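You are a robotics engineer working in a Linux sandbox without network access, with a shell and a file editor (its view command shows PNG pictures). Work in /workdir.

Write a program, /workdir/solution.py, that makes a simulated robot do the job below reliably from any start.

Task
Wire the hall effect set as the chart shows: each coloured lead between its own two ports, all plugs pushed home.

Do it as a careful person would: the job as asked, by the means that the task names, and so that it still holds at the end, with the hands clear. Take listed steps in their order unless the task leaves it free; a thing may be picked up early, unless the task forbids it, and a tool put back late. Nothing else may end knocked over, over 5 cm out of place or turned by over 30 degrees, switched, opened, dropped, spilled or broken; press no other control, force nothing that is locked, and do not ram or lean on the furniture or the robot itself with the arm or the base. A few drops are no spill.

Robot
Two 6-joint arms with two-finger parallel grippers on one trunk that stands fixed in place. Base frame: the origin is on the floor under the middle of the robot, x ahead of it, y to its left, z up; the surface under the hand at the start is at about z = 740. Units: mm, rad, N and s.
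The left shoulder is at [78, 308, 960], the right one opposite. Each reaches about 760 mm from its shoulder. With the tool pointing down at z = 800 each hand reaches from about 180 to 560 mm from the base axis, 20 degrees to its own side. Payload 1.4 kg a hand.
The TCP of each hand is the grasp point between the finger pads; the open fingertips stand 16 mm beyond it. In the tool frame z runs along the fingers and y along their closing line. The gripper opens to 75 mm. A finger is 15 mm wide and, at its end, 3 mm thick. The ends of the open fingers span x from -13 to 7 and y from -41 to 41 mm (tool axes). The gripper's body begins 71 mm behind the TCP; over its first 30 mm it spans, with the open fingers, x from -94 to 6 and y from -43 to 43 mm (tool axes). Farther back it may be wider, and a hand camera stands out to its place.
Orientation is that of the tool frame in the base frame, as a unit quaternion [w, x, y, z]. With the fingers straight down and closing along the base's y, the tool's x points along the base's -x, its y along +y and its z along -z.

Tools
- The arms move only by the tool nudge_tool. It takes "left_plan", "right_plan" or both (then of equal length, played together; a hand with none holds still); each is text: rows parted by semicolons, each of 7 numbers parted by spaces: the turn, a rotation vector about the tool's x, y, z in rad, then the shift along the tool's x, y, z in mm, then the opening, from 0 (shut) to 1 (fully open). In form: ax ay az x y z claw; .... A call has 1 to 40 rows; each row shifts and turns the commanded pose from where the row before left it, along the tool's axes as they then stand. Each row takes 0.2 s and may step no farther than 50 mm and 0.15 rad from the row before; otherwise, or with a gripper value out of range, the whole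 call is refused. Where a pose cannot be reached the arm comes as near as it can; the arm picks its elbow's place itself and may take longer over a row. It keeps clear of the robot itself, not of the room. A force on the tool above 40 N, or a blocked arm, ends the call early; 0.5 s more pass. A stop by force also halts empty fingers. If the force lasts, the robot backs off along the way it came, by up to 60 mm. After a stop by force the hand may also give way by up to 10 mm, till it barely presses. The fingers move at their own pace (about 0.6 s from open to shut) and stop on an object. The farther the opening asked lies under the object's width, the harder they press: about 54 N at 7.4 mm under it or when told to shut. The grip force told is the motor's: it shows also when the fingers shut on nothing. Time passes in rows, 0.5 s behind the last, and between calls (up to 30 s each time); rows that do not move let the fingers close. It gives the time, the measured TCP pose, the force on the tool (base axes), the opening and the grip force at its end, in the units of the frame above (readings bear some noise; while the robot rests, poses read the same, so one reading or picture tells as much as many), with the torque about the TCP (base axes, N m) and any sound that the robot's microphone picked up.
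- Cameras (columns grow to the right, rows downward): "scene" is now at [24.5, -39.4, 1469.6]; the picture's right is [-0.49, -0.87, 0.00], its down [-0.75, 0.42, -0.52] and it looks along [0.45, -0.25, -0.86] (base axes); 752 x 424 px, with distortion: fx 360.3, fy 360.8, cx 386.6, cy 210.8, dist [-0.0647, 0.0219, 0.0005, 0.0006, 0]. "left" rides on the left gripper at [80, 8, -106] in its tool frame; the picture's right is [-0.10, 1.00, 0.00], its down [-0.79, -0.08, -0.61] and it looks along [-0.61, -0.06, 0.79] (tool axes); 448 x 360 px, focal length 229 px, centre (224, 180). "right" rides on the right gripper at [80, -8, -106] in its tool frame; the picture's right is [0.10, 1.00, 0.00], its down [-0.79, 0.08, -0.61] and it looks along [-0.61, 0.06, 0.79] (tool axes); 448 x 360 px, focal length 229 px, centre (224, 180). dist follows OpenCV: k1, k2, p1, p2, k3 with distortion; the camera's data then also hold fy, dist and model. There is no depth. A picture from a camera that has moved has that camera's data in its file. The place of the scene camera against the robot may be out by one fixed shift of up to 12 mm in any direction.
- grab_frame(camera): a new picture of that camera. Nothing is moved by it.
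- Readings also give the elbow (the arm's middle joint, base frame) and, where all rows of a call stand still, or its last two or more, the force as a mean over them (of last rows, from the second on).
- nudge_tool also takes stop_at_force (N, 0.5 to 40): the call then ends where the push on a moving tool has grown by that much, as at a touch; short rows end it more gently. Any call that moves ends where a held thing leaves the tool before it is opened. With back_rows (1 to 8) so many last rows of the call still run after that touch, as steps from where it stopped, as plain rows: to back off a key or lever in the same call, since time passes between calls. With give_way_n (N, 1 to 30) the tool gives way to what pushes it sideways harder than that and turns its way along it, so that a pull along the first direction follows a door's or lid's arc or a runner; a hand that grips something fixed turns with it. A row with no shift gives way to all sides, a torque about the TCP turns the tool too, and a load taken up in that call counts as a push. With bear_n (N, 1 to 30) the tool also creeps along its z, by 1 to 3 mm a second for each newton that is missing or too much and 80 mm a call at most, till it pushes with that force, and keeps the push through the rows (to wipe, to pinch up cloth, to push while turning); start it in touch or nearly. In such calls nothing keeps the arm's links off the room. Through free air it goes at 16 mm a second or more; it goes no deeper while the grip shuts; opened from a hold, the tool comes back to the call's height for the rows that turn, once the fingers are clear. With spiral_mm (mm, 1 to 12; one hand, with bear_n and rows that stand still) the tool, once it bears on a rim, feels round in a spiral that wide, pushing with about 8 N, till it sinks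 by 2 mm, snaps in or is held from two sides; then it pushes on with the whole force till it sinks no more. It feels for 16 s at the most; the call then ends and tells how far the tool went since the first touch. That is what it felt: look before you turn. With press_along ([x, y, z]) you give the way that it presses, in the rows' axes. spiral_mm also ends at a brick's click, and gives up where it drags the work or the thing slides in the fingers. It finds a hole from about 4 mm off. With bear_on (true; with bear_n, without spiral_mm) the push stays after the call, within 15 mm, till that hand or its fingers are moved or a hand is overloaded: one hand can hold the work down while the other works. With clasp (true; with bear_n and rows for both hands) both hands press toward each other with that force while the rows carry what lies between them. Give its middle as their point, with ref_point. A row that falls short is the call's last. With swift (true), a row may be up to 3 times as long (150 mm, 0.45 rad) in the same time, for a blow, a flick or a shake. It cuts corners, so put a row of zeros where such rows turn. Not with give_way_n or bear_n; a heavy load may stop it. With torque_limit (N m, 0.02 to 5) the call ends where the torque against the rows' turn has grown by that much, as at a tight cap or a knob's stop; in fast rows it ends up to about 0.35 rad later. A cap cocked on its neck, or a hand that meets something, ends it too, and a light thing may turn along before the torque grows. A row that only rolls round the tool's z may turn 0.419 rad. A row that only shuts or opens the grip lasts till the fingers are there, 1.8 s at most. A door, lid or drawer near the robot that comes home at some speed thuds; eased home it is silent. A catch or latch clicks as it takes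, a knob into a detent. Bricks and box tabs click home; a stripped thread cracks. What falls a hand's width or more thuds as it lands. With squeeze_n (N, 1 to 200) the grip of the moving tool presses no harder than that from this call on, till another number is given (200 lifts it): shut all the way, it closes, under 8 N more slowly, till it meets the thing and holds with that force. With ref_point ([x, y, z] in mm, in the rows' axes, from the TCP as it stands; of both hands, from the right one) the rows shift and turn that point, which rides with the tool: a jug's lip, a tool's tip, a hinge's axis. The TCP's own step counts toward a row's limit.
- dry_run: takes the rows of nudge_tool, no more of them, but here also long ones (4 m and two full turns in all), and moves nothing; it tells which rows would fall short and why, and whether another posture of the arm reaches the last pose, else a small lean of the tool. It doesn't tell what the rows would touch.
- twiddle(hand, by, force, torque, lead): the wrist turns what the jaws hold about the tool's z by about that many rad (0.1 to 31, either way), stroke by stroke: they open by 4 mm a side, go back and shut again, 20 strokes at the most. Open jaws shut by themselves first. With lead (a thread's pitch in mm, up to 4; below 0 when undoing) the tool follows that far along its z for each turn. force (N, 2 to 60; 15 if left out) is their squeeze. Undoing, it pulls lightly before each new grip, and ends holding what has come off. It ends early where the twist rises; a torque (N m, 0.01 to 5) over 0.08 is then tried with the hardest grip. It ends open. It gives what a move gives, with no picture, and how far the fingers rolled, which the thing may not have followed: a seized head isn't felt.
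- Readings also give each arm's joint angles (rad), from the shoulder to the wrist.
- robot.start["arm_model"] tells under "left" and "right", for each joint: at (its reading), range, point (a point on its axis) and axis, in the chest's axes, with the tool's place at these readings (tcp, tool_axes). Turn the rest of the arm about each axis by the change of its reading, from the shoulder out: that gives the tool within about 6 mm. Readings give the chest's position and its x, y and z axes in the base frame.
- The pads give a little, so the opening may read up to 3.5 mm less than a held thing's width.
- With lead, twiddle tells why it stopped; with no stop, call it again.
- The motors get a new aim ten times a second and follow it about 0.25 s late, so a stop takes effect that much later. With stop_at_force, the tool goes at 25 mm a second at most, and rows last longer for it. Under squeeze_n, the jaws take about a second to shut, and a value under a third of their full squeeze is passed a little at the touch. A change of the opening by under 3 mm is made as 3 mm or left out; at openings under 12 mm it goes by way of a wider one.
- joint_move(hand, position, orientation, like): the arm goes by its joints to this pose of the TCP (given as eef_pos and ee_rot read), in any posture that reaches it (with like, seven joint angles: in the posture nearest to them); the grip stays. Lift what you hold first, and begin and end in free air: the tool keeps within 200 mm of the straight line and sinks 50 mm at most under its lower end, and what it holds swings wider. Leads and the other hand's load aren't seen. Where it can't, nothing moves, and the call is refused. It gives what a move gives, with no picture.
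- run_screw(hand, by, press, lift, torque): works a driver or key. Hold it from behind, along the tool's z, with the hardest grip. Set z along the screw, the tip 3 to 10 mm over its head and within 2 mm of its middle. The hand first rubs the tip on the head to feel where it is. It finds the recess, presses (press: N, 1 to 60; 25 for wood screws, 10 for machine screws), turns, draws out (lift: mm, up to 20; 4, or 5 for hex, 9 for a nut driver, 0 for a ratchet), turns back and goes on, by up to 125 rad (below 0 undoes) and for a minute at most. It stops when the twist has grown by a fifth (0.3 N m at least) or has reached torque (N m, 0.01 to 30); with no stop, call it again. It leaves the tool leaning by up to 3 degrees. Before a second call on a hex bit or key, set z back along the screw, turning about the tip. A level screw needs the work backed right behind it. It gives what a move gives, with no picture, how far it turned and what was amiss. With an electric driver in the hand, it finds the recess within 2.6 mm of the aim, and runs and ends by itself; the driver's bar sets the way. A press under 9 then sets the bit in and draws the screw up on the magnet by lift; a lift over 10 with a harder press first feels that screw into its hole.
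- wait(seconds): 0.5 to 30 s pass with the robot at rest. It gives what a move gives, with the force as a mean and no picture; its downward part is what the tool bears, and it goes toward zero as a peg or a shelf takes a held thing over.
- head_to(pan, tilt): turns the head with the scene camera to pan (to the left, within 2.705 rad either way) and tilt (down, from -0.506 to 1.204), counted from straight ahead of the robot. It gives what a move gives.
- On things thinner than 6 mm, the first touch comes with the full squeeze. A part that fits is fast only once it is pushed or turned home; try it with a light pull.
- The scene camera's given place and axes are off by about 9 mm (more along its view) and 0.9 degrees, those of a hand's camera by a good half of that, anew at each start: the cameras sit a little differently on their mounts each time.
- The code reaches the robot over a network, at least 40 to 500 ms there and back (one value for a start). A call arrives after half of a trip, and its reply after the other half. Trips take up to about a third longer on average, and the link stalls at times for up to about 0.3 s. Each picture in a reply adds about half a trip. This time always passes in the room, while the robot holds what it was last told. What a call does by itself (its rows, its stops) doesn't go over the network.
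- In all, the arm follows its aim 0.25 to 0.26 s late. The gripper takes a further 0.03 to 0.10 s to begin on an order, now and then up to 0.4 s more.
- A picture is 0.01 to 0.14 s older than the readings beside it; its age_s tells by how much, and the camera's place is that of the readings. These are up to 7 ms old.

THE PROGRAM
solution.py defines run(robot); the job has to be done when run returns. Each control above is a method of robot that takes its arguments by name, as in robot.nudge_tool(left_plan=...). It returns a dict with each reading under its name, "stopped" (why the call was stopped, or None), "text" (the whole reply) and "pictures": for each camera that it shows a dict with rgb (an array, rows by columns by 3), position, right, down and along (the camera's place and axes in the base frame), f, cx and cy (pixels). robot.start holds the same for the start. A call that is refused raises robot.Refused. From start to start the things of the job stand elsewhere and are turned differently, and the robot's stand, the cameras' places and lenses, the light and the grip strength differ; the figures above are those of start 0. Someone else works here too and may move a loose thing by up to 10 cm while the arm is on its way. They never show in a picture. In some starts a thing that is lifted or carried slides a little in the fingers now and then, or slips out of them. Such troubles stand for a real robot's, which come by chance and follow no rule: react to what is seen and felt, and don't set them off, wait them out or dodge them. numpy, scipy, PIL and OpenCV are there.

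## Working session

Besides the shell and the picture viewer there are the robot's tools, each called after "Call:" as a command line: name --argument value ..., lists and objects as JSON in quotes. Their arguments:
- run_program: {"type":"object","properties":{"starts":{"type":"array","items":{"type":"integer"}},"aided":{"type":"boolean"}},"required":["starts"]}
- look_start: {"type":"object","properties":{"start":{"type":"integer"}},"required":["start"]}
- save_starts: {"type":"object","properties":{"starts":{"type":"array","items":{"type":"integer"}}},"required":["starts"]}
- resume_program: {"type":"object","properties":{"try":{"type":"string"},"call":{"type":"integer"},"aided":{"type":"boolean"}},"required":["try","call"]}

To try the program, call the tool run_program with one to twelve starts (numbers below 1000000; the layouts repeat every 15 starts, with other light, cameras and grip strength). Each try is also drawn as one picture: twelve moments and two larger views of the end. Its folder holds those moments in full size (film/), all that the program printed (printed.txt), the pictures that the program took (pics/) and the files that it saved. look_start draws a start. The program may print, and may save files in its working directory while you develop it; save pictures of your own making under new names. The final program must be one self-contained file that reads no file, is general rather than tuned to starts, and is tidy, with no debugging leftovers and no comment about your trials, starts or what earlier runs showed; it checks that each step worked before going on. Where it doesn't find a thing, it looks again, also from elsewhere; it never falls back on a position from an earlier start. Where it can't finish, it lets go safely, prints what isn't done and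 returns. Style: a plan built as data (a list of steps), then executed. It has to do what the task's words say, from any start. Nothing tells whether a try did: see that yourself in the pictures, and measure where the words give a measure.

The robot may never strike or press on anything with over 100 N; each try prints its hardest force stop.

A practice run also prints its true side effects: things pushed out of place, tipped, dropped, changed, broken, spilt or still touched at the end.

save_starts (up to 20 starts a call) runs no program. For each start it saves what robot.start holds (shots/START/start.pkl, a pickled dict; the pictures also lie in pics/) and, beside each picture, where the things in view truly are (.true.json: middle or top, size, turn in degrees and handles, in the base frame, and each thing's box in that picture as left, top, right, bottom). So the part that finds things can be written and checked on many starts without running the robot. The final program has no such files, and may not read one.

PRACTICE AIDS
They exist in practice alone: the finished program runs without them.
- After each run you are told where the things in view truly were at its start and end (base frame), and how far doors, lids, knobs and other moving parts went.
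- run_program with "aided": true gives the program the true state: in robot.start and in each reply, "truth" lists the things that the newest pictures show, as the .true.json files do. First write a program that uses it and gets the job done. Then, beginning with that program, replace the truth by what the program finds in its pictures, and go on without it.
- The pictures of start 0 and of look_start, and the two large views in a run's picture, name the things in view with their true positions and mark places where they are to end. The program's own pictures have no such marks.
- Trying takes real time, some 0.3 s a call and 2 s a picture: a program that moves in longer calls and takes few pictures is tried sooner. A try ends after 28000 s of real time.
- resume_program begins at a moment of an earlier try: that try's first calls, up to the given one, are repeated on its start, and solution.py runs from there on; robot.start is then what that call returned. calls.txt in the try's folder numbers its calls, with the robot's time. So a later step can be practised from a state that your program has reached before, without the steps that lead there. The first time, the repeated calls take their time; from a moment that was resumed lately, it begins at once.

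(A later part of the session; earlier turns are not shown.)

```bash
cd /workdir; ls; ls src keep; wc -l src/*.py solution.py
```

```text
__pycache__
an1.py
an10.py
an11.py
an12.py
an13.py
an14.py
an15.py
an16.py
an17.py
an18.pkl
an18.py
an19.py
an2.py
an20.py
an21.py
an22.py
an23.py
an23_025.pkl
an23_028.pkl
an23_030.pkl
an23_034.pkl
an24.py
an25.py
an26.py
an27.py
an28.py
an29.py
an3.py
an30.py
an4.py
an5.py
an6.py
an7.py
an8.py
an9.py
b.sh
ba.py
ba2.py
ba3.py
ba4.py
ba5.py
ba6.py
br.sh
cam.py
cmp.py
common.py
dev
ed.py
ends.py
gaps_025.pkl
gd.py
ge.py
ge2.pkl
ge2.py
ge3.py
green.py
gv.py
gw.py
hand.py
hk.py
hp.py
keep
kin.py
lib.py
logs.py
mkheld.py
mkstates.py
mont.py
off.py
pics
pl.py
pv.py
replay.py
runs
same.py
sc.py
sc2.py
shots
sm.sh
sm2.sh
solution.py
src
start0
states
t1.py
t2.py
t3.py
t4.py
t5.py
tc.py
tf.py
tg.py
th0.py
th1.py
th2.py
th3.py
th4.py
tp.py
tpl.py
tr.py
tr2.py
ts.py
tv.py
v
keep:
final_031.py
final_039.py
src_022
src_025
src_028
src_030
src_031
src_034
src_038
src_039
src_050
src_055
src_tidy

src:
a_geometry.py
b_view.py
c_bench.py
d_plugs.py
e_arm.py
f_plan.py
g_job.py
h_run.py
   104 src/a_geometry.py
    93 src/b_view.py
   156 src/c_bench.py
   419 src/d_plugs.py
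   372 src/e_arm.py
   206 src/f_plan.py
   692 src/g_job.py
    40 src/h_run.py
  2082 solution.py
  4164 total
```

```bash
cd /workdir; cat src/d_plugs.py
```

```text
# ---------------------------------------------------------------- leads and plugs in pictures

# A plug's frame has its origin in the middle of the sleeve and its x axis toward the pin.
SLEEVE_RADIUS, SLEEVE_END, PIN_TIP, BOOT_END = 5.5, 15.0, 31.0, -25.0
CORD_RADIUS, CORD_LENGTH, CORD_STEP = 2.0, 350.0, 5.0
HUES = {"red": (2, 0.95), "yellow": (50, 1.0), "green": (132, 0.48), "blue": (-138, 0.78)}   # degrees, strength
COLOURS = [*HUES, "white", "black"]


def plain_ground(rgb, mask, window):
    """The colour of the plain surface that fills most of the mask, with its shading but without thin things on it."""
    overall = np.median(rgb[mask] if mask.any() else rgb.reshape(-1, 3), axis=0)
    local = cv2.medianBlur(np.where(mask[..., None], rgb, overall).astype(np.uint8), window).astype(np.float32)
    return np.maximum(cv2.blur(local, (window // 3, window // 3)), 0.3 * overall + 1).astype(np.float32)


def chroma(rgb, hue):
    """How far the colours go toward a hue (in degrees), and how far aside from it."""
    a, b = rgb[..., 0] - (rgb[..., 1] + rgb[..., 2]) / 2, (rgb[..., 1] - rgb[..., 2]) * 0.866
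    cos, sin = math.cos(math.radians(hue)), math.sin(math.radians(hue))
    return a * cos + b * sin, np.abs(b * cos - a * sin)


def colour_shares(rgb, ground):
    """For each lead colour, how much of each pixel has it (0 to 1), against a grey ground."""
    ratio = rgb / ground
    light = ratio.mean(axis=-1)
    shares = {}
    for colour, (hue, strength) in HUES.items():
        toward, aside = chroma(ratio, hue)
        shares[colour] = (toward - 1.7 * np.maximum(aside - 0.04, 0) - 0.08) / (0.7 * strength)
    tint = np.hypot(*chroma(ratio, 0))
    brightest = np.clip(255 / ground.mean(axis=-1) - 1, 0.18, 0.6)
    shares["white"] = (ratio.min(axis=-1) - 1.05) / (0.65 * brightest) - np.maximum(tint - 0.25 * light, 0) * 4
    shares["black"] = (0.72 - light) / 0.32 - np.maximum(tint - 0.1, 0) * 6
    return {colour: np.clip(share, 0, 1).astype(np.float32) for colour, share in shares.items()}


def table_mask(view, hidden=0.0):
    """Where a picture shows the table in front of the boxes and beside them."""
    boxes = outline_mask(view, [grid([-1, BOX_DEPTH], [-ROW_END, ROW_END], [0, BOX_HEIGHT])])
    rows, columns = np.indices(view.grey.shape)
    rays = view.rays(np.stack([columns, rows], axis=-1))
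    reach = view.frame[0, 3] + rays[..., 0] * view.frame[2, 3] / np.maximum(-rays[..., 2], 1e-3)
    return (rays[..., 2] < -0.1) & (reach < BOX_DEPTH) & (boxes + hidden == 0)


def table_shares(view, window, hidden=0.0):
    """The colour shares of what lies on the table; not a number elsewhere."""
    on_table = table_mask(view, hidden)
    shares = colour_shares(view.rgb, plain_ground(view.rgb, on_table, window))
    return {colour: np.where(on_table, share, np.nan) for colour, share in shares.items()}


def mat_mask(view, white):
    """Where a scene picture shows the mat, which ends at pale strips of table or at the robot's dark stand."""
    corners = np.array([[60, MAT_END, 0], [MAT_FRONT, MAT_END, 0], [MAT_FRONT, -MAT_END, 0], [60, -MAT_END, 0]])
    border = np.fmax(white, view.grey < 0.75 * np.median(view.grey[np.isfinite(white)]))
    along, shifts = np.linspace(0, 1, 40)[:, None], grid(*[np.arange(-30, 61, 2.0)] * 2)[..., None, None]
    table = view.on_plane(np.indices(white.shape)[::-1].transpose(1, 2, 0), np.zeros(3), UP)
    inside = np.ones(white.shape, bool)
    for start, end in zip(corners, corners[1:]):
        inward = unit(np.cross(UP, end - start))
        lines = start + along * (end - start) + inward * (shifts[:, 0] * (1 - along) + shifts[:, 1] * along)
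        on, beside = (sample(border, view.project(lines + inward * step)) for step in (0, 6))
        scores = (on - beside).mean(axis=1)
        first, *_, last = lines[scores.argmax()] if scores.max() > 0.3 else (start, end)
        inside &= (table - first) @ unit(np.cross(UP, last - first)) > 6
    return inside


def read_chart(view):
    """The two ports of each colour, from the row of twelve dots on the chart behind the boxes; None if unclear."""
    slots = np.array([0, 1, 2, 4, 5, 6, 7, 8, 9, 11, 12, 13.0])
    upright = plane_grid(np.array([220.0, 330, 380]), -LEFT, -UP, np.arange(0, 660, 2.0), np.arange(0, 310, 2.0))
    sheet = sample(view.rgb, view.project(upright))
    middle = sheet[30:130, 90:240].reshape(-1, 3)
    paper = np.median(middle[middle.sum(axis=1) >= np.median(middle.sum(axis=1))], axis=0)
    shares = colour_shares(sheet, paper + 1)
    inked = [colour for colour in COLOURS if colour != "white"]
    dots = np.stack([cv2.GaussianBlur(shares[colour], (0, 0), 2.0) for colour in inked], axis=-1)
    spots = np.vstack([peaks(dots[..., k], 0.3, 7)[:10, ::-1] for k in range(len(inked))]).astype(float)
    lines = [a + (slots - first)[:, None] * (b - a) / apart
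             for a, b in itertools.permutations(spots, 2) for apart in range(4, 14)
             if 12 < (b[0] - a[0]) / apart < 20 and abs(b[1] - a[1]) < 0.12 * (b[0] - a[0])
             for first in slots if first + apart in slots]
    if not lines:
        return None
    values = np.stack([sample(dots[..., k].copy(), np.array(lines)) for k in range(len(inked))], axis=-1)
    best = values[np.sort(values, axis=1)[:, -2:].sum(axis=(1, 2)).argmax()]
    names = [inked[ink.argmax()] if ink.max() > 0.3 else "white" for ink in best]
    chart = {colour: [port for port, name in enumerate(names) if name == colour] for colour in COLOURS}
    return chart if all(len(ports) == 2 for ports in chart.values()) else None


def plug_probes(eyes, slack):
    """Points inside and outside a plug's outline, in its frame, for cameras at eyes (in that frame).

    Gives the points (cameras by points by 3) and, for each, its part of the outline and its sign.
    """
    distance = np.linalg.norm(eyes, axis=1, keepdims=True)
    across = np.linalg.norm(eyes[:, 1:], axis=1, keepdims=True)
    toward = eyes * [0, 1, 1] / across
    side = np.cross([1.0, 0, 0], toward)
    stretch = slack * distance / across
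    behind = np.where(eyes[:, :1] < 0, 1.0, -1.0)
    points, parts, signs = [], [], []

    def add(part, sign, along, aside, raised=0.0):
        points.append(np.array([1.0, 0, 0]) * along + side * aside + toward * raised)
        parts.append(part)
        signs.append(sign)

    for way in (-1, 1):
        for along in (-12, -6, 0, 6, 12):
            add("side", 1, along, way * (SLEEVE_RADIUS - slack))
            add("side", -1, along, way * (SLEEVE_RADIUS + slack))
            add("core", 1, along, way * 1.5)
        for aside in (2.6, 3.6):
            rim = behind * math.sqrt(SLEEVE_RADIUS ** 2 - aside ** 2)
            add("front", 1, SLEEVE_END - stretch, way * aside, rim)
            add("front", -1, SLEEVE_END + stretch, way * aside, rim)
        for along in (20, 26):
            add("ahead", -1, along + stretch, way * 3.2, behind * 4)
        for along, radius in ((-19, 3.9), (-23, 3.1)):
            add("boot", 1, along, way * max(radius - slack, 0))
            add("boot", -1, along, way * (radius + slack), -behind * 2)
    for along in (36, 42):
        add("ahead", -1, along + stretch, 0)
    for along in (-27, -31):
        add("cord", 1, along, 0)
    return np.stack(points, axis=1), np.array(parts), np.array(signs)


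PART_WEIGHTS = {"side": 0.3, "core": 0.22, "front": 0.2, "boot": 0.16, "cord": 0.12, "ahead": 0.25}


def plug_scores(view, share, origins, rotations, slack):
    """How well plugs at these poses fit a colour's share of the picture; 1 is a perfect fit."""
    eyes = np.einsum("nij,ni->nj", rotations, view.frame[:3, 3] - origins)
    probes, parts, signs = plug_probes(eyes, slack)
    values = sample(share, view.project(origins[:, None] + probes @ rotations.transpose(0, 2, 1)), np.nan)
    values = np.where(np.isnan(values), 0.3, values)
    weights = np.array([sign * PART_WEIGHTS[part] / np.sum((parts == part) & (signs == sign))
                        for part, sign in zip(parts, signs)])
    return values @ weights


def trace_cord(view, share, start, yaw, length):
    """Points, CORD_STEP apart, along the cord that leaves a point of the table in a direction, as far as it is seen."""
    paths, yaws, scores, seen = np.array([[[*start[:2], CORD_RADIUS]]]), np.array([yaw]), np.zeros(1), np.ones((1, 1))
    for _ in range(int(length / CORD_STEP)):
        parents, bends = grid(np.arange(len(paths)), np.linspace(-0.6, 0.6, 9)).T
        parents = parents.astype(int)
        yaws = yaws[parents] + bends
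        ends = paths[parents, -1] + yaw_rotations(yaws)[:, :, 0] * CORD_STEP
        values = np.minimum(np.nan_to_num(sample(share, view.project(ends), np.nan), nan=0.25), 0.8)
        values *= (ends[:, 0] < -12) | (np.abs(ends[:, 1]) > ROW_END + 12)
        again = np.linalg.norm(paths[parents, :-4] - ends[:, None], axis=2) < 5
        scores = scores[parents] + values * ~again.any(axis=1) - 1.5 * bends ** 2
        order = np.argsort(-scores)
        cells = np.round(np.c_[ends[order, :2] / 2, yaws[order] / 0.25])
        kept = order[np.sort(np.unique(cells, axis=0, return_index=True)[1])[:80]]
        paths = np.concatenate([paths[parents[kept]], ends[kept, None]], axis=1)
        yaws, scores, seen = yaws[kept], scores[kept], np.c_[seen[parents[kept]], values[kept]]
    return paths[0, :np.cumsum(seen[0] - 0.35).argmax() + 1]


class Plug:
    """A plug as seen lying on the table."""

    name, radius, lead = "plug", SLEEVE_RADIUS, 0.0
    widths = (8.0, 11.6)          # what the opening reads with it held

    def __init__(self, colour, position, yaw, score=1.0):
        self.colour, self.position, self.yaw, self.score = colour, np.asarray(position, float), wrap(yaw), score
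        self.frame = level_pose(*position, yaw)

    def __repr__(self):
        x, y, _ = self.position
        return f"{self.colour} {self.name} at {x:.0f}, {y:.0f}, turned {math.degrees(self.yaw):.0f}"

    def at(self, position):
        """The same piece at another place of the table."""
        moved = copy.copy(self)
        Plug.__init__(moved, self.colour, [*position[:2], self.radius], self.yaw, self.score)
        return moved

    def plug(self):
        """The plug that lies at this piece."""
        return self

    def cord(self, view, share, length):
        return trace_cord(view, share, apply(self.frame, AHEAD * BOOT_END), self.yaw + math.pi, length)

    def seen_in(self, view, share):
        """The same plug as a closer picture shows it; None if it is not there."""
        x, y, _ = self.position
        found = find_plugs(view, share, self.colour, table_area(x - 45, x + 45, y - 45, y + 45), 4, self.yaw)
        near = [plug for plug in found if plug.score > 0.55 and abs(wrap(plug.yaw - self.yaw)) < 0.6]
        return min(near, key=lambda plug: np.linalg.norm(plug.position - self.position), default=None)

    def laid(self, place):
        """Where it lies when the plug lies at a place."""
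        return place


class Cord(Plug):
    """A straight bit of cord on the table, headed toward its loose plug, whose middle is lead mm further along."""

    name, radius, widths = "cord", CORD_RADIUS, (0.45, 4.6)

    def __init__(self, colour, position, yaw, score, lead):
        super().__init__(colour, position, yaw, score)
        self.lead, self.trail = lead, 0.9 * min(lead, 130)

    def plug(self):
        return Plug(self.colour, self.position + heading(self.yaw) * self.trail, self.yaw)

    def seen_in(self, view, share):
        asides, turns = grid(np.arange(-20, 21.0), np.arange(-0.6, 0.61, 0.1)).T
        middles = apply(self.frame, LEFT * asides[:, None])
        rotations = yaw_rotations(self.yaw + turns)
        probes = grid(np.arange(-12, 13, 4.0), [-5, -0.7, 0.7, 5], [0]) @ rotations.transpose(0, 2, 1)
        values = np.nan_to_num(sample(share, view.project(middles[:, None] + probes))).reshape(len(turns), -1, 4)
        scores = values.mean(axis=1) @ [-0.5, 0.5, 0.5, -0.5]
        best = (scores - np.abs(asides) / 70 - np.abs(turns) / 5).argmax()
        cord = Cord(self.colour, middles[best], self.yaw + turns[best], scores[best], self.lead)
        return cord if cord.score > 0.5 else None

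    def laid(self, place):
        return Cord(self.colour, place.position - heading(place.yaw) * self.trail, place.yaw, 1.0, self.lead)


def fit_lying_plug(view, share, colour, position, yaws, span):
    """The best fitting plug within span mm of a position, from rough to fine."""
    pixel = np.linalg.norm(position - view.frame[:3, 3]) / view.focal[0]
    steps = np.linspace(-1, 1, 5)
    for fine in (0, 1, 2, 3):
        slack = max(0.9 * pixel, (2.6, 1.8, 1.2, 0.9)[fine])
        tries = grid(steps * span, steps * span * (0.6 if fine else 0.5), yaws)
        rotations = yaw_rotations(tries[:, 2])
        origins = position + rotations[:, :, 0] * tries[:, :1] + rotations[:, :, 1] * tries[:, 1:2]
        scores = plug_scores(view, share, origins, rotations, slack)
        best = scores.argmax()
        position, yaw = origins[best], tries[best, 2]
        yaws, span = yaw + steps * (0.16, 0.08, 0.04, 0.0)[fine], (3.6, 1.8, 0.9, 0.0)[fine]
    score = plug_scores(view, share, position[None], yaw_rotations(np.array([yaw])), max(1.2 * pixel, 1.8))[0]
    return Plug(colour, position, yaw, float(score))


def find_plugs(view, share, colour, area, most, likely_yaw=None):
    """Plugs of one colour that lie in an area of the table, the best fit first; the cord tells which end is which."""
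    flat = np.nan_to_num(sample(share, view.project(area)))
    disc = cv2.getStructuringElement(cv2.MORPH_ELLIPSE, (11, 11)).astype(np.float32)
    thick = cv2.filter2D(flat, -1, disc / disc.sum())
    stout = cv2.GaussianBlur(np.maximum(thick - 0.45, 0), (0, 0), 5) * (thick > 0.45)
    stout *= cv2.blur(flat, (41, 41)) < 0.7

    def merit(plug):
        expected = 0 if likely_yaw is None else math.cos(plug.yaw - likely_yaw)
        return plug.score + 0.025 * len(plug.cord(view, share, 50)) + 0.08 * expected

    plugs = []
    for row, column in peaks(stout, 0.02, 13)[:most]:
        plug = fit_lying_plug(view, share, colour, area[row, column], np.radians(np.arange(0, 360, 12.0)), 7.0)
        if plug.score > 0.3:
            reversed_yaws = plug.yaw + math.pi + np.linspace(-0.2, 0.2, 3)
            plugs += [plug, fit_lying_plug(view, share, colour, plug.position, reversed_yaws, 10.0)]
    kept = []
    for plug in sorted(plugs, key=merit, reverse=True):
        offsets = [apply(inverse(better.frame), plug.position) for better in kept]
        if all(abs(along) > 30 or abs(aside) > 8 for along, aside, _ in offsets):
            kept.append(plug)
    return kept


def table_area(x_from, x_to, y_from, y_to):
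    """Points 1 mm apart at the height of a lying plug's axis."""
    return plane_grid(UP * SLEEVE_RADIUS, LEFT, AHEAD, np.arange(y_from, y_to), np.arange(x_from, x_to))


def clutter(view, shares, piece, points, slop):
    """How much of other things, shadows aside, lies at a grid of points in the frame of a plug or cord."""
    pixels = view.project(apply(piece.frame, points))
    seen = {colour: np.nan_to_num(sample(share, pixels)) for colour, share in shares.items()}
    beyond = np.abs(points[..., 1]) - piece.radius
    seen[piece.colour] *= beyond > 2 * slop
    patches, _ = ndimage.label(seen["black"] > 0.6)
    sizes = np.bincount(patches[beyond > 3 * slop], minlength=patches.max() + 1)
    seen["black"] *= (patches > 0) & (sizes[patches] > 10)
    return np.clip(np.max(list(seen.values()), axis=0) * 2 - 0.5, 0, 1)


# The edges of a held plug: place along it, radius, degrees to both sides of its top, weight, whether on its outline.
HELD_EDGES = [(14.5, 5.4, (7, 25, 43, 60), 1.6, 1), (11, 5.4, (90,), 0.2, 1), (-15, 5.4, (10, 35, 60), 0.3, 0),
              (-15, 5.4, (90, 110, 130), 0.3, 1), (-20, 3.5, (100,), 0.12, 1), (-23, 3.1, (100,), 0.12, 1),
              (-25, 2.9, (100, 130), 0.3, 1), (-25, 2.9, (12, 40), 0.2, 0), (-30, 1.9, (90,), 0.5, 1)]


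def likeness(ratio, colour):
    """How like a lead's colour each pixel is, in light or shade; ratio is the picture over the table's colour."""
    if colour not in HUES:
        return np.log(ratio.min(axis=-1) + 0.1) if colour == "white" else -np.log(ratio.max(axis=-1) + 0.1)
    toward, aside = chroma(ratio / (ratio.mean(axis=-1, keepdims=True) + 0.15), HUES[colour][0])
    return np.clip((toward - aside) / HUES[colour][1], 0, 1.5)


def fit_held_plug(view, ground, colour, held):
    """The pose in the tool frame, near held, at which a plug fits the picture of its hand, and how well it fits."""
    along, radius, angle, weight, outline = np.array([
        (x, r, math.radians(way * a), w / len(angles), on)
        for x, r, angles, w, on in HELD_EDGES for a in angles for way in (-1, 1)]).T
    inner, outer = (np.c_[along, (radius + d) * np.sin(angle), (radius + d) * np.cos(angle)] for d in (-0.72, 0.72))
    beyond = grid([-28, -32], [-4, 4], [0])
    if colour != "black":
        beyond = np.vstack([grid([SLEEVE_END], [-3, 0, 3], [8, 10.5]), beyond])
    by_light = (outline == 0) | ((along > 14) & (colour not in HUES))
    like, light = likeness(view.rgb / ground, colour), np.log(view.grey + 15)
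    share = colour_shares(view.rgb, ground)[colour]
    sight = unit(-apply(inverse(held), view.frame[:3, 3]) * [1, 0, 1])
    ways = np.array([np.cross(sight, LEFT), sight, LEFT])
    tries = grid(np.arange(-9, 9.1, 0.75), [0], [-0.5, 0.5], np.arange(-0.45, 0.37, 0.03), [0])
    for span in (1, 1, 0.5, 0.25, 0):
        rotations = np.array([turn([0, -pitch, yaw]) for pitch, yaw in tries[:, 3:]])
        origins = (tries[:, :3] @ ways)[:, None]
        inside, outside, clear = (view.project(apply(held, origins + points @ rotations.transpose(0, 2, 1)))
                                  for points in (inner, outer, beyond))
        edges = np.abs(sample(light, inside) - sample(light, outside))
        steps = np.where(by_light, edges, sample(like, inside) - sample(like, outside))
        fits = ((0.55 * steps / (np.abs(steps) + 0.4) + 0.45 * edges / (edges + 0.4)) @ weight / weight.sum()
                - 0.04 * sample(share, clear).sum(axis=1))
        best = (fits - 0.02 * np.log1p((tries / [1.5, 3, 0.8, 0.04, 0.04]) ** 2).sum(axis=1)).argmax()
        found = held @ pose(tries[best, :3] @ ways, rotations[best])
        tries = tries[best] + grid(*[[-span, 0, span]] * 5) * [0.6, 3, 0.6, 0.03, 0.06]
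    return found, fits[best]


# The edges of a plug seen from its side: their points (along, aside, toward the camera), the way out of it, weight.
SIDE_EDGES = [(grid([-12, -9, -6, -3], [5.5], [0]), LEFT, 0.5), (grid([0, 3, 6, 9], [5.5], [0]), LEFT, 0.5),
              (grid([-15], [4.4, 4.9], [0]), -AHEAD, 1.0), (grid([-15], [0.8, 2.4], [5.2]), -AHEAD, 0.5),
              (grid([15], [3, 4.3], [4]), AHEAD, 0.5), (grid([-25], [2.5], [0]), -AHEAD, 0.3),
              (np.array([[-18, 3.75, 0], [-20, 3.5, 0], [-22, 3.25, 0]]), LEFT, 0.3)]


def standing_out(view, port):
    """How far the plug in a port stands out from home, in a picture from over the row; None if it is unclear."""
    side = unit(np.cross(view.frame[:3, 3] - PORTS[port], AHEAD))
    outs, fits = np.arange(-6, 15, 0.2), 0.0
    middles = plane_grid(PORTS[port] - AHEAD * SLEEVE_END, -AHEAD, side, outs, np.arange(-9, 9, 0.3))[:, :, None]
    for (points, outward, weight), way in itertools.product(SIDE_EDGES, (-1, 1)):
        axes = np.array([AHEAD, side * way, np.cross(AHEAD, side)])
        inside, outside = (sample(view.rgb, view.project(middles + (points + outward * d) @ axes)) for d in (-0.7, 0.7))
        contrast = (inside - outside) / (inside + outside + 40).mean(axis=-1, keepdims=True)
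        step = np.linalg.norm(contrast.mean(axis=2), axis=-1)
        fits = fits + weight * step / (step + 0.25) / (2 * sum(weight for *_, weight in SIDE_EDGES))
    row, column = np.unravel_index(fits.argmax(), fits.shape)
    clear = fits.max() > max(0.33, 0.045 + fits[:, np.abs(outs - outs[column]) > 2.6].max())
    return outs[column] + 0.2 * peak_offset(fits, row, column)[1] if clear else None


class Survey:
    """What a scene picture shows of the leads."""

    def __init__(self, view):
        self.view, self.shares = view, table_shares(view, 15)
        beyond = ~mat_mask(view, self.shares["white"])
        self.shares["white"][beyond] = self.shares["black"][beyond] = np.nan
        pixels = view.project(table_area(-340, 0, -420, 420)[::4, ::4])
        self.maps = {colour: np.nan_to_num(sample(cv2.dilate(np.nan_to_num(share), np.ones((2, 2))), pixels)) > 0.45
                     for colour, share in self.shares.items()}

    def plugs(self, colour):
        """The loose plugs of a colour, the surest first; beyond the mat only those whose cord is seen."""
        share = self.shares[colour]

        def is_loose(plug):
            x, y, _ = plug.position
            off_boxes = max(x + 20, apply(plug.frame, AHEAD * PIN_TIP)[0] - 3) < 0 or abs(y) > ROW_END
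            return off_boxes and (abs(y) < MAT_END - 10 or len(plug.cord(self.view, share, 100)) > 18)

        found = find_plugs(self.view, share, colour, table_area(MAT_FRONT - 20, 60, -MAT_END - 80, MAT_END + 80), 10)
        return [plug for plug in found if plug.score > 0.5 and is_loose(plug)]

    def cords(self, colour, plugs, anchors):
        """Straight bits of a lead's cord, traced from its loose plugs and, less surely, from the port that holds it."""
        share = self.shares[colour]
        traces = [(plug.cord(self.view, share, 200), -BOOT_END, 0.7) for plug in plugs]
        for anchor in anchors:
            start = self.view.on_plane(self.view.project(anchor), np.zeros(3), UP)
            points = trace_cord(self.view, share, start, math.pi, CORD_LENGTH)
            traces.append((points[:15:-1], CORD_LENGTH - BOOT_END - len(points) * CORD_STEP, 0.3))
        found = []
        for points, lead, trust in traces:
            for k in range(3, len(points) - 3, 2):
                before, after = (math.atan2(*(points[n] - points[n + 3])[1::-1]) for n in (k - 3, k))
                bend, to_plug = wrap(after - before), lead + k * CORD_STEP
                if abs(bend) < 0.6 and 55 <= to_plug <= 240:
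                    found.append(Cord(colour, points[k], before + bend / 2, trust - abs(bend) / 2, to_plug))
        return found

    def touches(self, colour, others):
        """Whether a lead crosses or lies against one of the other colours."""
        near = ndimage.binary_dilation(self.maps[colour], iterations=2)
        return any((near & self.maps[other])[4:-8].sum() > 1 for other in others)

    def in_front_of(self, port):
        """How much each colour shows right in front of a port; black and white are lost there, and get a guess."""
        steps = np.arange(-12, 13.0)
        rgb = sample(self.view.rgb, self.view.project(PORTS[port] + grid([-3], steps, steps)))
        shares = colour_shares(rgb, np.median(self.view.rgb[table_mask(self.view)], axis=0))
        return {colour: share.max() - np.median(share) if colour in HUES else 0.3 for colour, share in shares.items()}

    def crowding(self, colour, points):
        """How thickly the other leads lie about these points of the table."""
        others = np.any([cells for name, cells in self.maps.items() if name != colour], axis=0).astype(np.float32)
        return sample(cv2.GaussianBlur(others, (0, 0), 3.2), (points[..., 1::-1] + [420, 340]) / 4, 1.0)
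```

```bash
cd /workdir; cat src/g_job.py | head -380
```

```text
# ---------------------------------------------------------------- the job

HEAD_TILT = 0.92
CARRY_HEIGHT = 85.0                           # of the tool over the table
SEATING_FORCES, PULLING_FORCES = (14, 17, 20, 22, 24), (7, 9, 12, 15, 18, 21)
WIGGLE, WIDE_WIGGLE = (0.028, 0.028), (0.1, 0.03)      # up and down, and to the sides
GIVE = 0.33                                   # mm by which the readings run ahead of the pin for each newton
SAG = 0.0009                                  # rad by which the pin dips for each newton
SAFE_RISK = 4.5                               # of pinching another cord along with a plug
DOUBTFUL_GAP, OPEN_GAP = 0.8, 2.4             # by which a plug is seen to stand out beyond its neighbours
TRIES_FOR_PORT, TRIES_TO_STOW, TRIES_FOR_LEAD, TRIES_IN_ALL = 7, 2, 14, 80
PATIENCE = 6                                  # setbacks with a lead's second end after which the first is unplugged
TRIOS = [range(first, first + 3) for first in range(0, len(PORTS), 3)]       # ports that are inspected together

# Depths and heights of a pin on its way to a port: over any cord that lies in front of it, and under such a cord.
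PIN_WAYS = (((-26, 25), (-12, 25), (-7, 0)), ((-26, -17), (-9, -17), (-7, 0)))


class Job:
    """The steps of the wiring, and what is known between them."""

    def __init__(self, robot):
        self.robot = robot
        self.arms = [Arm(robot, side) for side in ("left", "right")]
        self.arms[0].other, self.arms[1].other = self.arms[::-1]
        self.bench = self.chart = self.head = self.seen = None
        self.pan, self.order, self.tries = 0.0, list(COLOURS), 0
        self.grip = self.held = None          # the grip at work, and the pose in the tool frame of what it holds
        self.filled = set()                   # ports whose plug has snapped in
        self.standing = set()                 # ports in which a plug may stand short of home
        self.bumped = set()                   # ports at which the hand itself, not the plug, may have borne the push
        self.inspected = set()                # ports that were looked at since a lead was last handled
        self.freed = set()                    # leads that were lifted clear of the others
        self.stowed = []                      # leads that were laid aside until their turn
        self.jams = []                        # ports in which a plug has jammed
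        self.unplugged = []                   # leads that were taken out of the way of such ports
        self.mishaps = []                     # pieces at which a grip has failed
        self.laid = []                        # places where plugs were laid
        self.setbacks = dict.fromkeys(COLOURS, 0)        # failures with each lead's second end

    @property
    def arm(self):
        return self.grip.arm

    @property
    def wired(self):
        """The leads with both plugs home."""
        return [colour for colour in COLOURS if not self.open_ports(colour)]

    @property
    def loops(self):
        """The pairs of ports between which a cord lies over the table."""
        return [self.chart[colour] for colour in self.wired]

    def open_ports(self, colour=None):
        return [port for port in (self.chart[colour] if colour else range(len(PORTS))) if port not in self.filled]

    def colour_of(self, port):
        return next(colour for colour in COLOURS if port in self.chart[colour])

    def anchors(self, colour):
        """Where a lead's cord leaves those of its plugs that are home."""
        return [PORTS[port] + AHEAD * (BOOT_END - SLEEVE_END) for port in self.chart[colour] if port in self.filled]

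    # looking at the bench

    def park(self):
        """Takes the empty hands up and out of the scene camera's view."""
        for arm in self.arms:
            if np.abs(arm.joints - arm.parked).max() > 0.25:
                low = self.bench is not None and arm.tool[2, 3] < 130
                up = [shifted(arm.tool, UP * (130 - arm.tool[2, 3]) - AHEAD * 20)] if low else []
                arm.move(*(up if arm.route(up) is not None else []), arm.parked, speed=235, rest=0)

    def scene_views(self):
        """Pictures of the bench in its frame: first the usual one, then with the head turned elsewhere."""
        self.park()
        is_seen = False
        for pan, tilt in ((0, 0), (0.3, 0.05), (-0.3, 0.05), (0, -0.15), (0, 0.2)):
            wanted = [self.pan + pan, HEAD_TILT + tilt]
            if self.head != wanted:
                self.robot.head_to(pan=wanted[0], tilt=wanted[1])
                self.head = wanted
            view = View(self.robot.grab_frame(camera="scene")["pictures"]["scene"])
            bench, fit = find_bench(view, self.bench)
            if fit > (0.8 if self.bench is None else 0.6):
                is_seen = True
                yield view.moved(inverse(bench) @ view.frame), bench
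        if not is_seen:
            raise Trouble("the three boxes are not seen")

    def find_set(self):
        """Finds the boxes and reads the chart."""
        for view, bench in self.scene_views():
            self.chart = read_chart(view)
            if self.chart:
                self.bench, self.pan = bench, math.atan2(bench[1, 3], bench[0, 3])
                for arm in self.arms:
                    arm.calibration.bench = bench
                return
        raise Trouble("the chart is not seen clearly")

    def calibrate(self, arm):
        """Looks at the sockets from poses like those of the work, until the arm knows where it is."""
        self.park()
        arm.calibration.errors[BENCH] = arm.other.calibration.errors[BENCH]
        out, good, way_in = arm.outward, 0, UP * 60
        for number in range(12):
            back, inner = max(-170, 365 - arm.bench[0, 3]), out * 20 - arm.bench[1, 3]
            x, y, z, yaw, tilt, roll, opening = [
                (back, out * 156, 110, 0, 0.8, 0, 75), (back + 30, inner + out * 40, 80, -out * 0.3, 0.7, 0, 75),
                (back, inner, 65, out * 0.5, 0.45, 0, 24), (-80, inner + out * 20, 65, 0, 0.5, out * 0.4, 12),
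                (-80, out * 270, 65, 0, 0.55, 0, 24), (back, out * 300, 65, -out * 0.6, 0.45, 0, 24)][number % 6]
            tool = pose([x, y, z], turn([-roll, 0, 0]) @ hand_rotation(yaw, tilt))
            if number >= 6 and good >= 4:
                return
            if (good or z > 70) and arm.can_move(shifted(tool, way_in), tool):
                arm.opening = opening
                arm.move(shifted(tool, way_in), tool)
                arm.look(self.open_ports())
                good, way_in = good + (len(arm.sockets) >= 3), UP * 0
        if good < 3:
            raise Trouble(f"the {arm.side} hand's camera does not find the sockets")

    def failures(self, piece):
        """How often a grip has failed at a piece."""
        return sum(other.colour == piece.colour and np.linalg.norm(other.position - piece.position) < 20
                   for other in self.mishaps)

    def survey(self, colour):
        """The pieces by which a lead can be taken; looks also from elsewhere while none of its plugs is seen."""
        plugs, surveys = [], []
        for view, _ in self.scene_views():
            surveys.append(Survey(view))
            plugs = sorted(surveys[-1].plugs(colour), key=lambda plug: 0.12 * self.failures(plug) - plug.score)
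            if plugs:
                break
        self.seen, plugs = surveys[-1 if plugs else 0], plugs[:len(self.open_ports(colour))]
        return plugs + self.seen.cords(colour, plugs, self.anchors(colour))

    # choosing

    def grips(self, pieces):
        """All ways to take one of the pieces, the best first."""
        found = []
        for piece, arm, backward in itertools.product(pieces, self.arms, (False, True)):
            for tilt in CORD_TILTS if piece.lead else PLUG_TILTS:
                grip = Grip(arm, piece, tilt, backward)
                if grip.is_possible(self.filled):
                    grip.risk = copy.copy(grip).avoid(self.seen.view, self.seen.shares, 3.0) + 5 * self.failures(piece)
                    grip.cost += grip.risk + 8 * max(0.7 - piece.score, 0)
                    if piece.colour not in self.freed and not self.anchors(piece.colour):
                        grip.cost += 1.5 * min(covering(piece.position, self.loops), 2)
                    found.append(grip)
        return sorted(found, key=lambda grip: grip.cost)

    def deliveries(self, grips, ports):
        """Pairs of a grip and a port that its arm can take the plug to, the best first."""
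        found = []
        for grip, port in itertools.product(grips, ports):
            reach = None if grip.backward or grip.piece.lead else roll_for(grip.arm, grip.held(), port)
            if reach:
                distance = np.linalg.norm(PORTS[port] - grip.piece.position)
                found.append((grip.cost + reach[1] + distance / 150, grip, port))
        return [(grip, port) for _, grip, port in sorted(found, key=lambda option: option[0])]

    def places(self, colour, port, allowed, loops):
        """Free places outside these loops, the best first, from which an arm could take a plug to a port."""
        distance = np.mean([arm.bench[0, 3] for arm in self.arms])
        nearest = max(365 - distance, MAT_FRONT + 70)
        options = grid(np.arange(nearest, -104, 15.0), np.arange(-360, 361, 15.0), [0, -0.45, 0.45, -1, 1])
        points = np.c_[options[:, :2], [SLEEVE_RADIUS] * len(options)]
        ahead, partner = yaw_rotations(options[:, 2])[:, :, 0], sum(self.chart[colour]) - port
        crowding = sum(self.seen.crowding(colour, points + ahead * along) * weight
                       for along, weight in ((-22, 10), (-6, 22), (12, 10)))
        tried = sum(0.6 * (np.linalg.norm(points - place.position, axis=1) < 35)
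                    for place in self.laid if place.colour == colour)
        costs = (crowding + np.linalg.norm(points - PORTS[port], axis=1) / 200 + np.abs(options[:, 2])
                 + 2 * ~uncrossed(points.T, PORTS[partner], port, partner) + 4 * covering(points, loops)
                 + np.maximum(395 - distance - options[:, 0], 0) / 40 + np.maximum(options[:, 0] + 135, 0) / 30 + tried)
        takers = [(arm, tilt) for arm in self.arms for tilt in (0.5, 0.6)
                  if roll_for(arm, Grip(arm, Plug(colour, points[0], 0), tilt).held(), port)]

        def is_in_easy_reach(place, arm, tilt):
            farther = place.at(place.position - LEFT * arm.outward * 30 + AHEAD * 10)
            return Grip(arm, farther, tilt).is_possible(self.filled)

        for k in np.argsort(costs)[:len(costs) // 2]:
            place = Plug(colour, points[k], options[k, 2])
            if allowed(place) and any(is_in_easy_reach(place, arm, tilt) for arm, tilt in takers):
                yield place

    def settings_down(self, grip, port, loops=()):
        """The grip as it would stand with its plug laid at one free place or another, the best first.

        A cord that is held too near its plugged end for any of them is taken toward them as far as it goes.
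        """
        piece, anchors = grip.piece, self.anchors(grip.piece.colour)

        def at(place):
            laid = piece.laid(place)
            return grip.moved_to(laid.at(tethered(laid.position, laid, anchors)))

        def allowed(place, short):
            down = at(place)
            return (np.linalg.norm((down.piece.plug().position - place.position)[:2]) < short
                    and np.linalg.norm(down.piece.position - piece.position) > 25 and down.is_possible(self.filled))

        for short in (15, 300) if piece.lead else (1,):
            yield from map(at, self.places(piece.colour, port, lambda place: allowed(place, short), loops))

    def plan_lift(self, grip, ports, loops=()):
        """Actions that lift a lead clear by one plug, lay the other in reach, and deliver or set down the first.

        With loops, both plugs are laid outside them.
        """
        colour, arm = grip.piece.colour, grip.arm
        port = None if loops else next((port for _, port in self.deliveries([grip], ports)), None)
        if port is None:
            port, other = sorted(ports, key=lambda p: -arm.outward * PORTS[p, 1])
            downs = itertools.islice(self.settings_down(grip, port, loops), 0, 30, 6)
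            ends = [(down.piece.position, (self.set_down, down)) for down in downs]
        else:
            other = next(p for p in ports if p != port)
            ends = [(PORTS[port], (self.insert, port))]
        for end, last in ends:
            def allowed(place):
                offset = apply(inverse(place.frame), end)
                return (abs(offset[1]) > 70 and np.linalg.norm(offset) < 280 and abs(place.yaw) < 0.5
                        and all(arm.solve(tool) is not None for tool in laying_path(grip, place, end)))

            for tail in itertools.islice(self.places(colour, other, allowed, loops), 0, 40, 4):
                path = laying_path(grip, tail, end)
                if arm.can_move(*path):
                    return [(self.lift_out, path), last]
        return []

    def plan_shift(self, grip, ports):
        """Actions that bring a plug, once it or its cord is held, to where it can be taken to its port."""
        port = min(ports, key=lambda port: np.linalg.norm(PORTS[port] - grip.piece.position))
        for down in itertools.islice(self.settings_down(grip, port), 0, 16, 4):
            if grip.arm.can_move(down.tool(120), down.tool()):
                return [(self.draw_out if grip.piece.lead else self.set_down, down)]
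        return []

    def ways_for_first_end(self, grips, ports):
        """Grips for a loose lead with what would follow, the best first; a far or tangled lead is lifted clear."""
        colour, direct = self.colour_of(ports[0]), self.deliveries(grips, ports)
        safe = [(grip, port) for grip, port in direct if grip.risk < SAFE_RISK]
        both = [(first, port) for first, port in safe
                if any(uncrossed(first.piece.position, second.piece.position, port, partner)
                       and uncrossed(PORTS[port], second.piece.position, port, partner) for second, partner in safe)]
        far = any(np.linalg.norm(PORTS[port] - grip.piece.position) > 260 for grip, port in both[:1])
        tangled = far or self.seen.touches(colour, filter(self.anchors, COLOURS))
        at_once = (both or safe) if colour in self.freed else ([] if tangled else both)
        yield from ((grip, [(self.insert, port)]) for grip, port in at_once[:6])
        ranked = sorted(grips, key=lambda grip: grip.cost - 1.5 * (grip in dict(direct)))[:16]
        lifters = [grip for grip in ranked if not grip.piece.lead and grip.cost < ranked[0].cost + 4]
        yield from ((grip, self.plan_lift(grip, ports)) for grip in distinct(lifters))
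        yield from ((grip, [(self.insert, port)]) for grip, port in safe[:6])
        yield from ((grip, self.plan_shift(grip, ports)) for grip in ranked)

    def ways_for_second_end(self, grips, ports):
        """Grips for a lead with one plug home and what would follow, the best first."""
        direct = [grip for grip, _ in self.deliveries(grips, ports)]
        safe = [grip for grip in direct if grip.risk < SAFE_RISK]
        for grip in safe[:6] + sorted(grips, key=lambda grip: grip.cost - 1.5 * (grip in direct))[:16]:
            yield grip, [(self.insert, ports[0])] if grip in direct else self.plan_shift(grip, ports)

    def ways_to_stow(self, grips, ports, loops):
        """Grips for a loose lead with the actions that lay it outside these loops, the best first."""
        safe = [grip for grip in grips if grip.risk < SAFE_RISK and not grip.piece.lead]
        for grip in distinct(sorted(safe, key=lambda grip: grip.cost + 3 * (grip.arm.outward * haven(ports)[1] < 0))):
            yield grip, self.plan_lift(grip, ports, loops)

    def next_actions(self, colour, loops=()):
        """What to do next for a lead, as a list of actions with their arguments; with loops, to stow it."""
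        ports = self.open_ports(colour)
        for port in self.standing.intersection(ports):
            return [(self.reseat, port)]
        if len(ports) == 1 and self.setbacks[colour] >= PATIENCE:
            return [(self.start_over, sum(self.chart[colour]) - ports[0])]
        grips = self.grips(self.survey(colour))
        if len(ports) == 1:
            ways = self.ways_for_second_end(grips, ports)
        else:
            ways = self.ways_to_stow(grips, ports, loops) if loops else self.ways_for_first_end(grips, ports)
        for grip, actions in ways:
            if actions and grip.arm.can_move(grip.tool(120), grip.tool()):
                return [(self.pick, grip), *actions]
        raise Trouble("no hand can take it" if grips else "no part of it is seen within reach")

    # handling a lead

    def pick(self, grip):
        """Takes a lying plug or cord: looks at it from above, sets the fingertips on the table beside it, closes."""
        self.grip, self.held, self.inspected = grip, None, set()
        arm, expected, daring = grip.arm, grip.piece, SAFE_RISK + 4 * self.failures(grip.piece)
        self.mishaps.append(expected)
        arm.opening = 25.0
        arm.move(grip.tool(120), grip.tool(50))
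        view, hidden = arm.look(self.open_ports())
        shares = table_shares(view, 61, hidden)
        seen = expected.seen_in(view, shares[expected.colour])
        if seen is None:
            self.mishaps.append(expected)
            raise Trouble(f"the {expected} is not there")
        grip.piece = seen
        grip.risk = grip.avoid(view, shares, 2.0)
        if grip.risk > daring:
            raise Trouble(f"the {grip.piece} lies too close to another cord")
        if not grip.is_possible(self.filled):
            raise Trouble(f"the {grip.piece} cannot be taken as it lies")
        arm.opening = grip.opening
        forward = heading(grip.piece.yaw + math.pi * grip.backward)
        arm.move(shifted(grip.tool(32), -forward * 3), grip.tool(15), speed=120)
        self.touch_table(grip)
        touch, self.held = (arm.q, arm.taken_up), grip.held(arm.tool)
        arm.grip(0)
        width = arm.width
        if not expected.widths[0] < width < expected.widths[1]:
            arm.grip(grip.opening)
            raise Trouble(f"the fingers closed to {width} mm on the {grip.piece}")
        arm.learn_table(*touch)
        arm.move(shifted(arm.tool, UP * 22), speed=100, rest=0)
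        self.mishaps.pop()

    def touch_table(self, grip):
        self.arm.move(grip.tool(2), speed=50, rest=0)
        with contextlib.suppress(Trouble):
            self.arm.press([grip.tool()], -UP, 2.5, BETWEEN_TIPS)

    def is_holding(self):
        return self.held is not None and self.arm.opening == 0 and self.arm.width > self.grip.piece.widths[0] / 2

    def bring(self, *waypoints, speed, rest=1):
        """Moves what the hand holds, and checks that it is still there and that no cord holds the hand back."""
        self.arm.move(*waypoints, speed=speed, rest=rest)
        if not self.is_holding():
            raise Trouble(f"the {self.grip.piece.name} has left the fingers")
        short = np.linalg.norm(difference(self.arm.tool, waypoints[-1])[:3])
        if short > 14:
            raise Trouble(f"the hand is held back by {short:.0f} mm")

    def rising(self):
        """The waypoint, if one is needed, that takes the hand up over the other leads.

        A plug also goes backward and dips its pin, so that a cord which lies on the pin slides off.
        """
        tool, options = self.arm.tool, ((25, 0.45), (25, 0), (0, 0))
        if tool[2, 3] >= CARRY_HEIGHT:
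            return []
        for back, dip in options[2 if self.grip.piece.lead else self.grip.backward:]:
            up = tool @ self.held @ pose(-AHEAD * back, turn(LEFT * dip)) @ inverse(self.held)
            up[2, 3] = CARRY_HEIGHT
            if hand_is_clear(up, 11, []) and self.arm.can_move(up):
                return [up]
        return []

    def lift_out(self, path):
        """Lifts the held lead until it hangs free, then lays it down along a path."""
        self.bring(*self.rising(), *raising_path(self.arm, self.arm.tool), path[0], speed=170, rest=4)
        self.arm.move(*(tool for tool in path if self.arm.solve(tool) is not None), speed=150, rest=0)
        self.freed.add(self.grip.piece.colour)

    def draw_out(self, grip):
        """Lifts the held cord until its plug hangs free, and lets it down so that the plug lies ahead of the hand."""
        arm, cord = self.arm, grip.piece
        hanging = [shifted(arm.tool, UP * (cord.lead + 15)),
                   shifted(grip.tool(cord.lead + 35), heading(cord.yaw) * (cord.trail + 10))]
        hanging = [pose(tethered(tool[:3, 3], cord, self.anchors(cord.colour)), tool[:3, :3]) for tool in hanging]
        hanging = [tool for tool in hanging if arm.solve(tool) is not None and hand_is_clear(tool, 0, self.filled)]
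        self.bring(*(hanging or [grip.tool(CARRY_HEIGHT)]), speed=150, rest=3)
        self.bring(grip.tool(10), speed=110)
        self.release(grip)

    def set_down(self, grip):
        """Lays what the hand holds on the table."""
```

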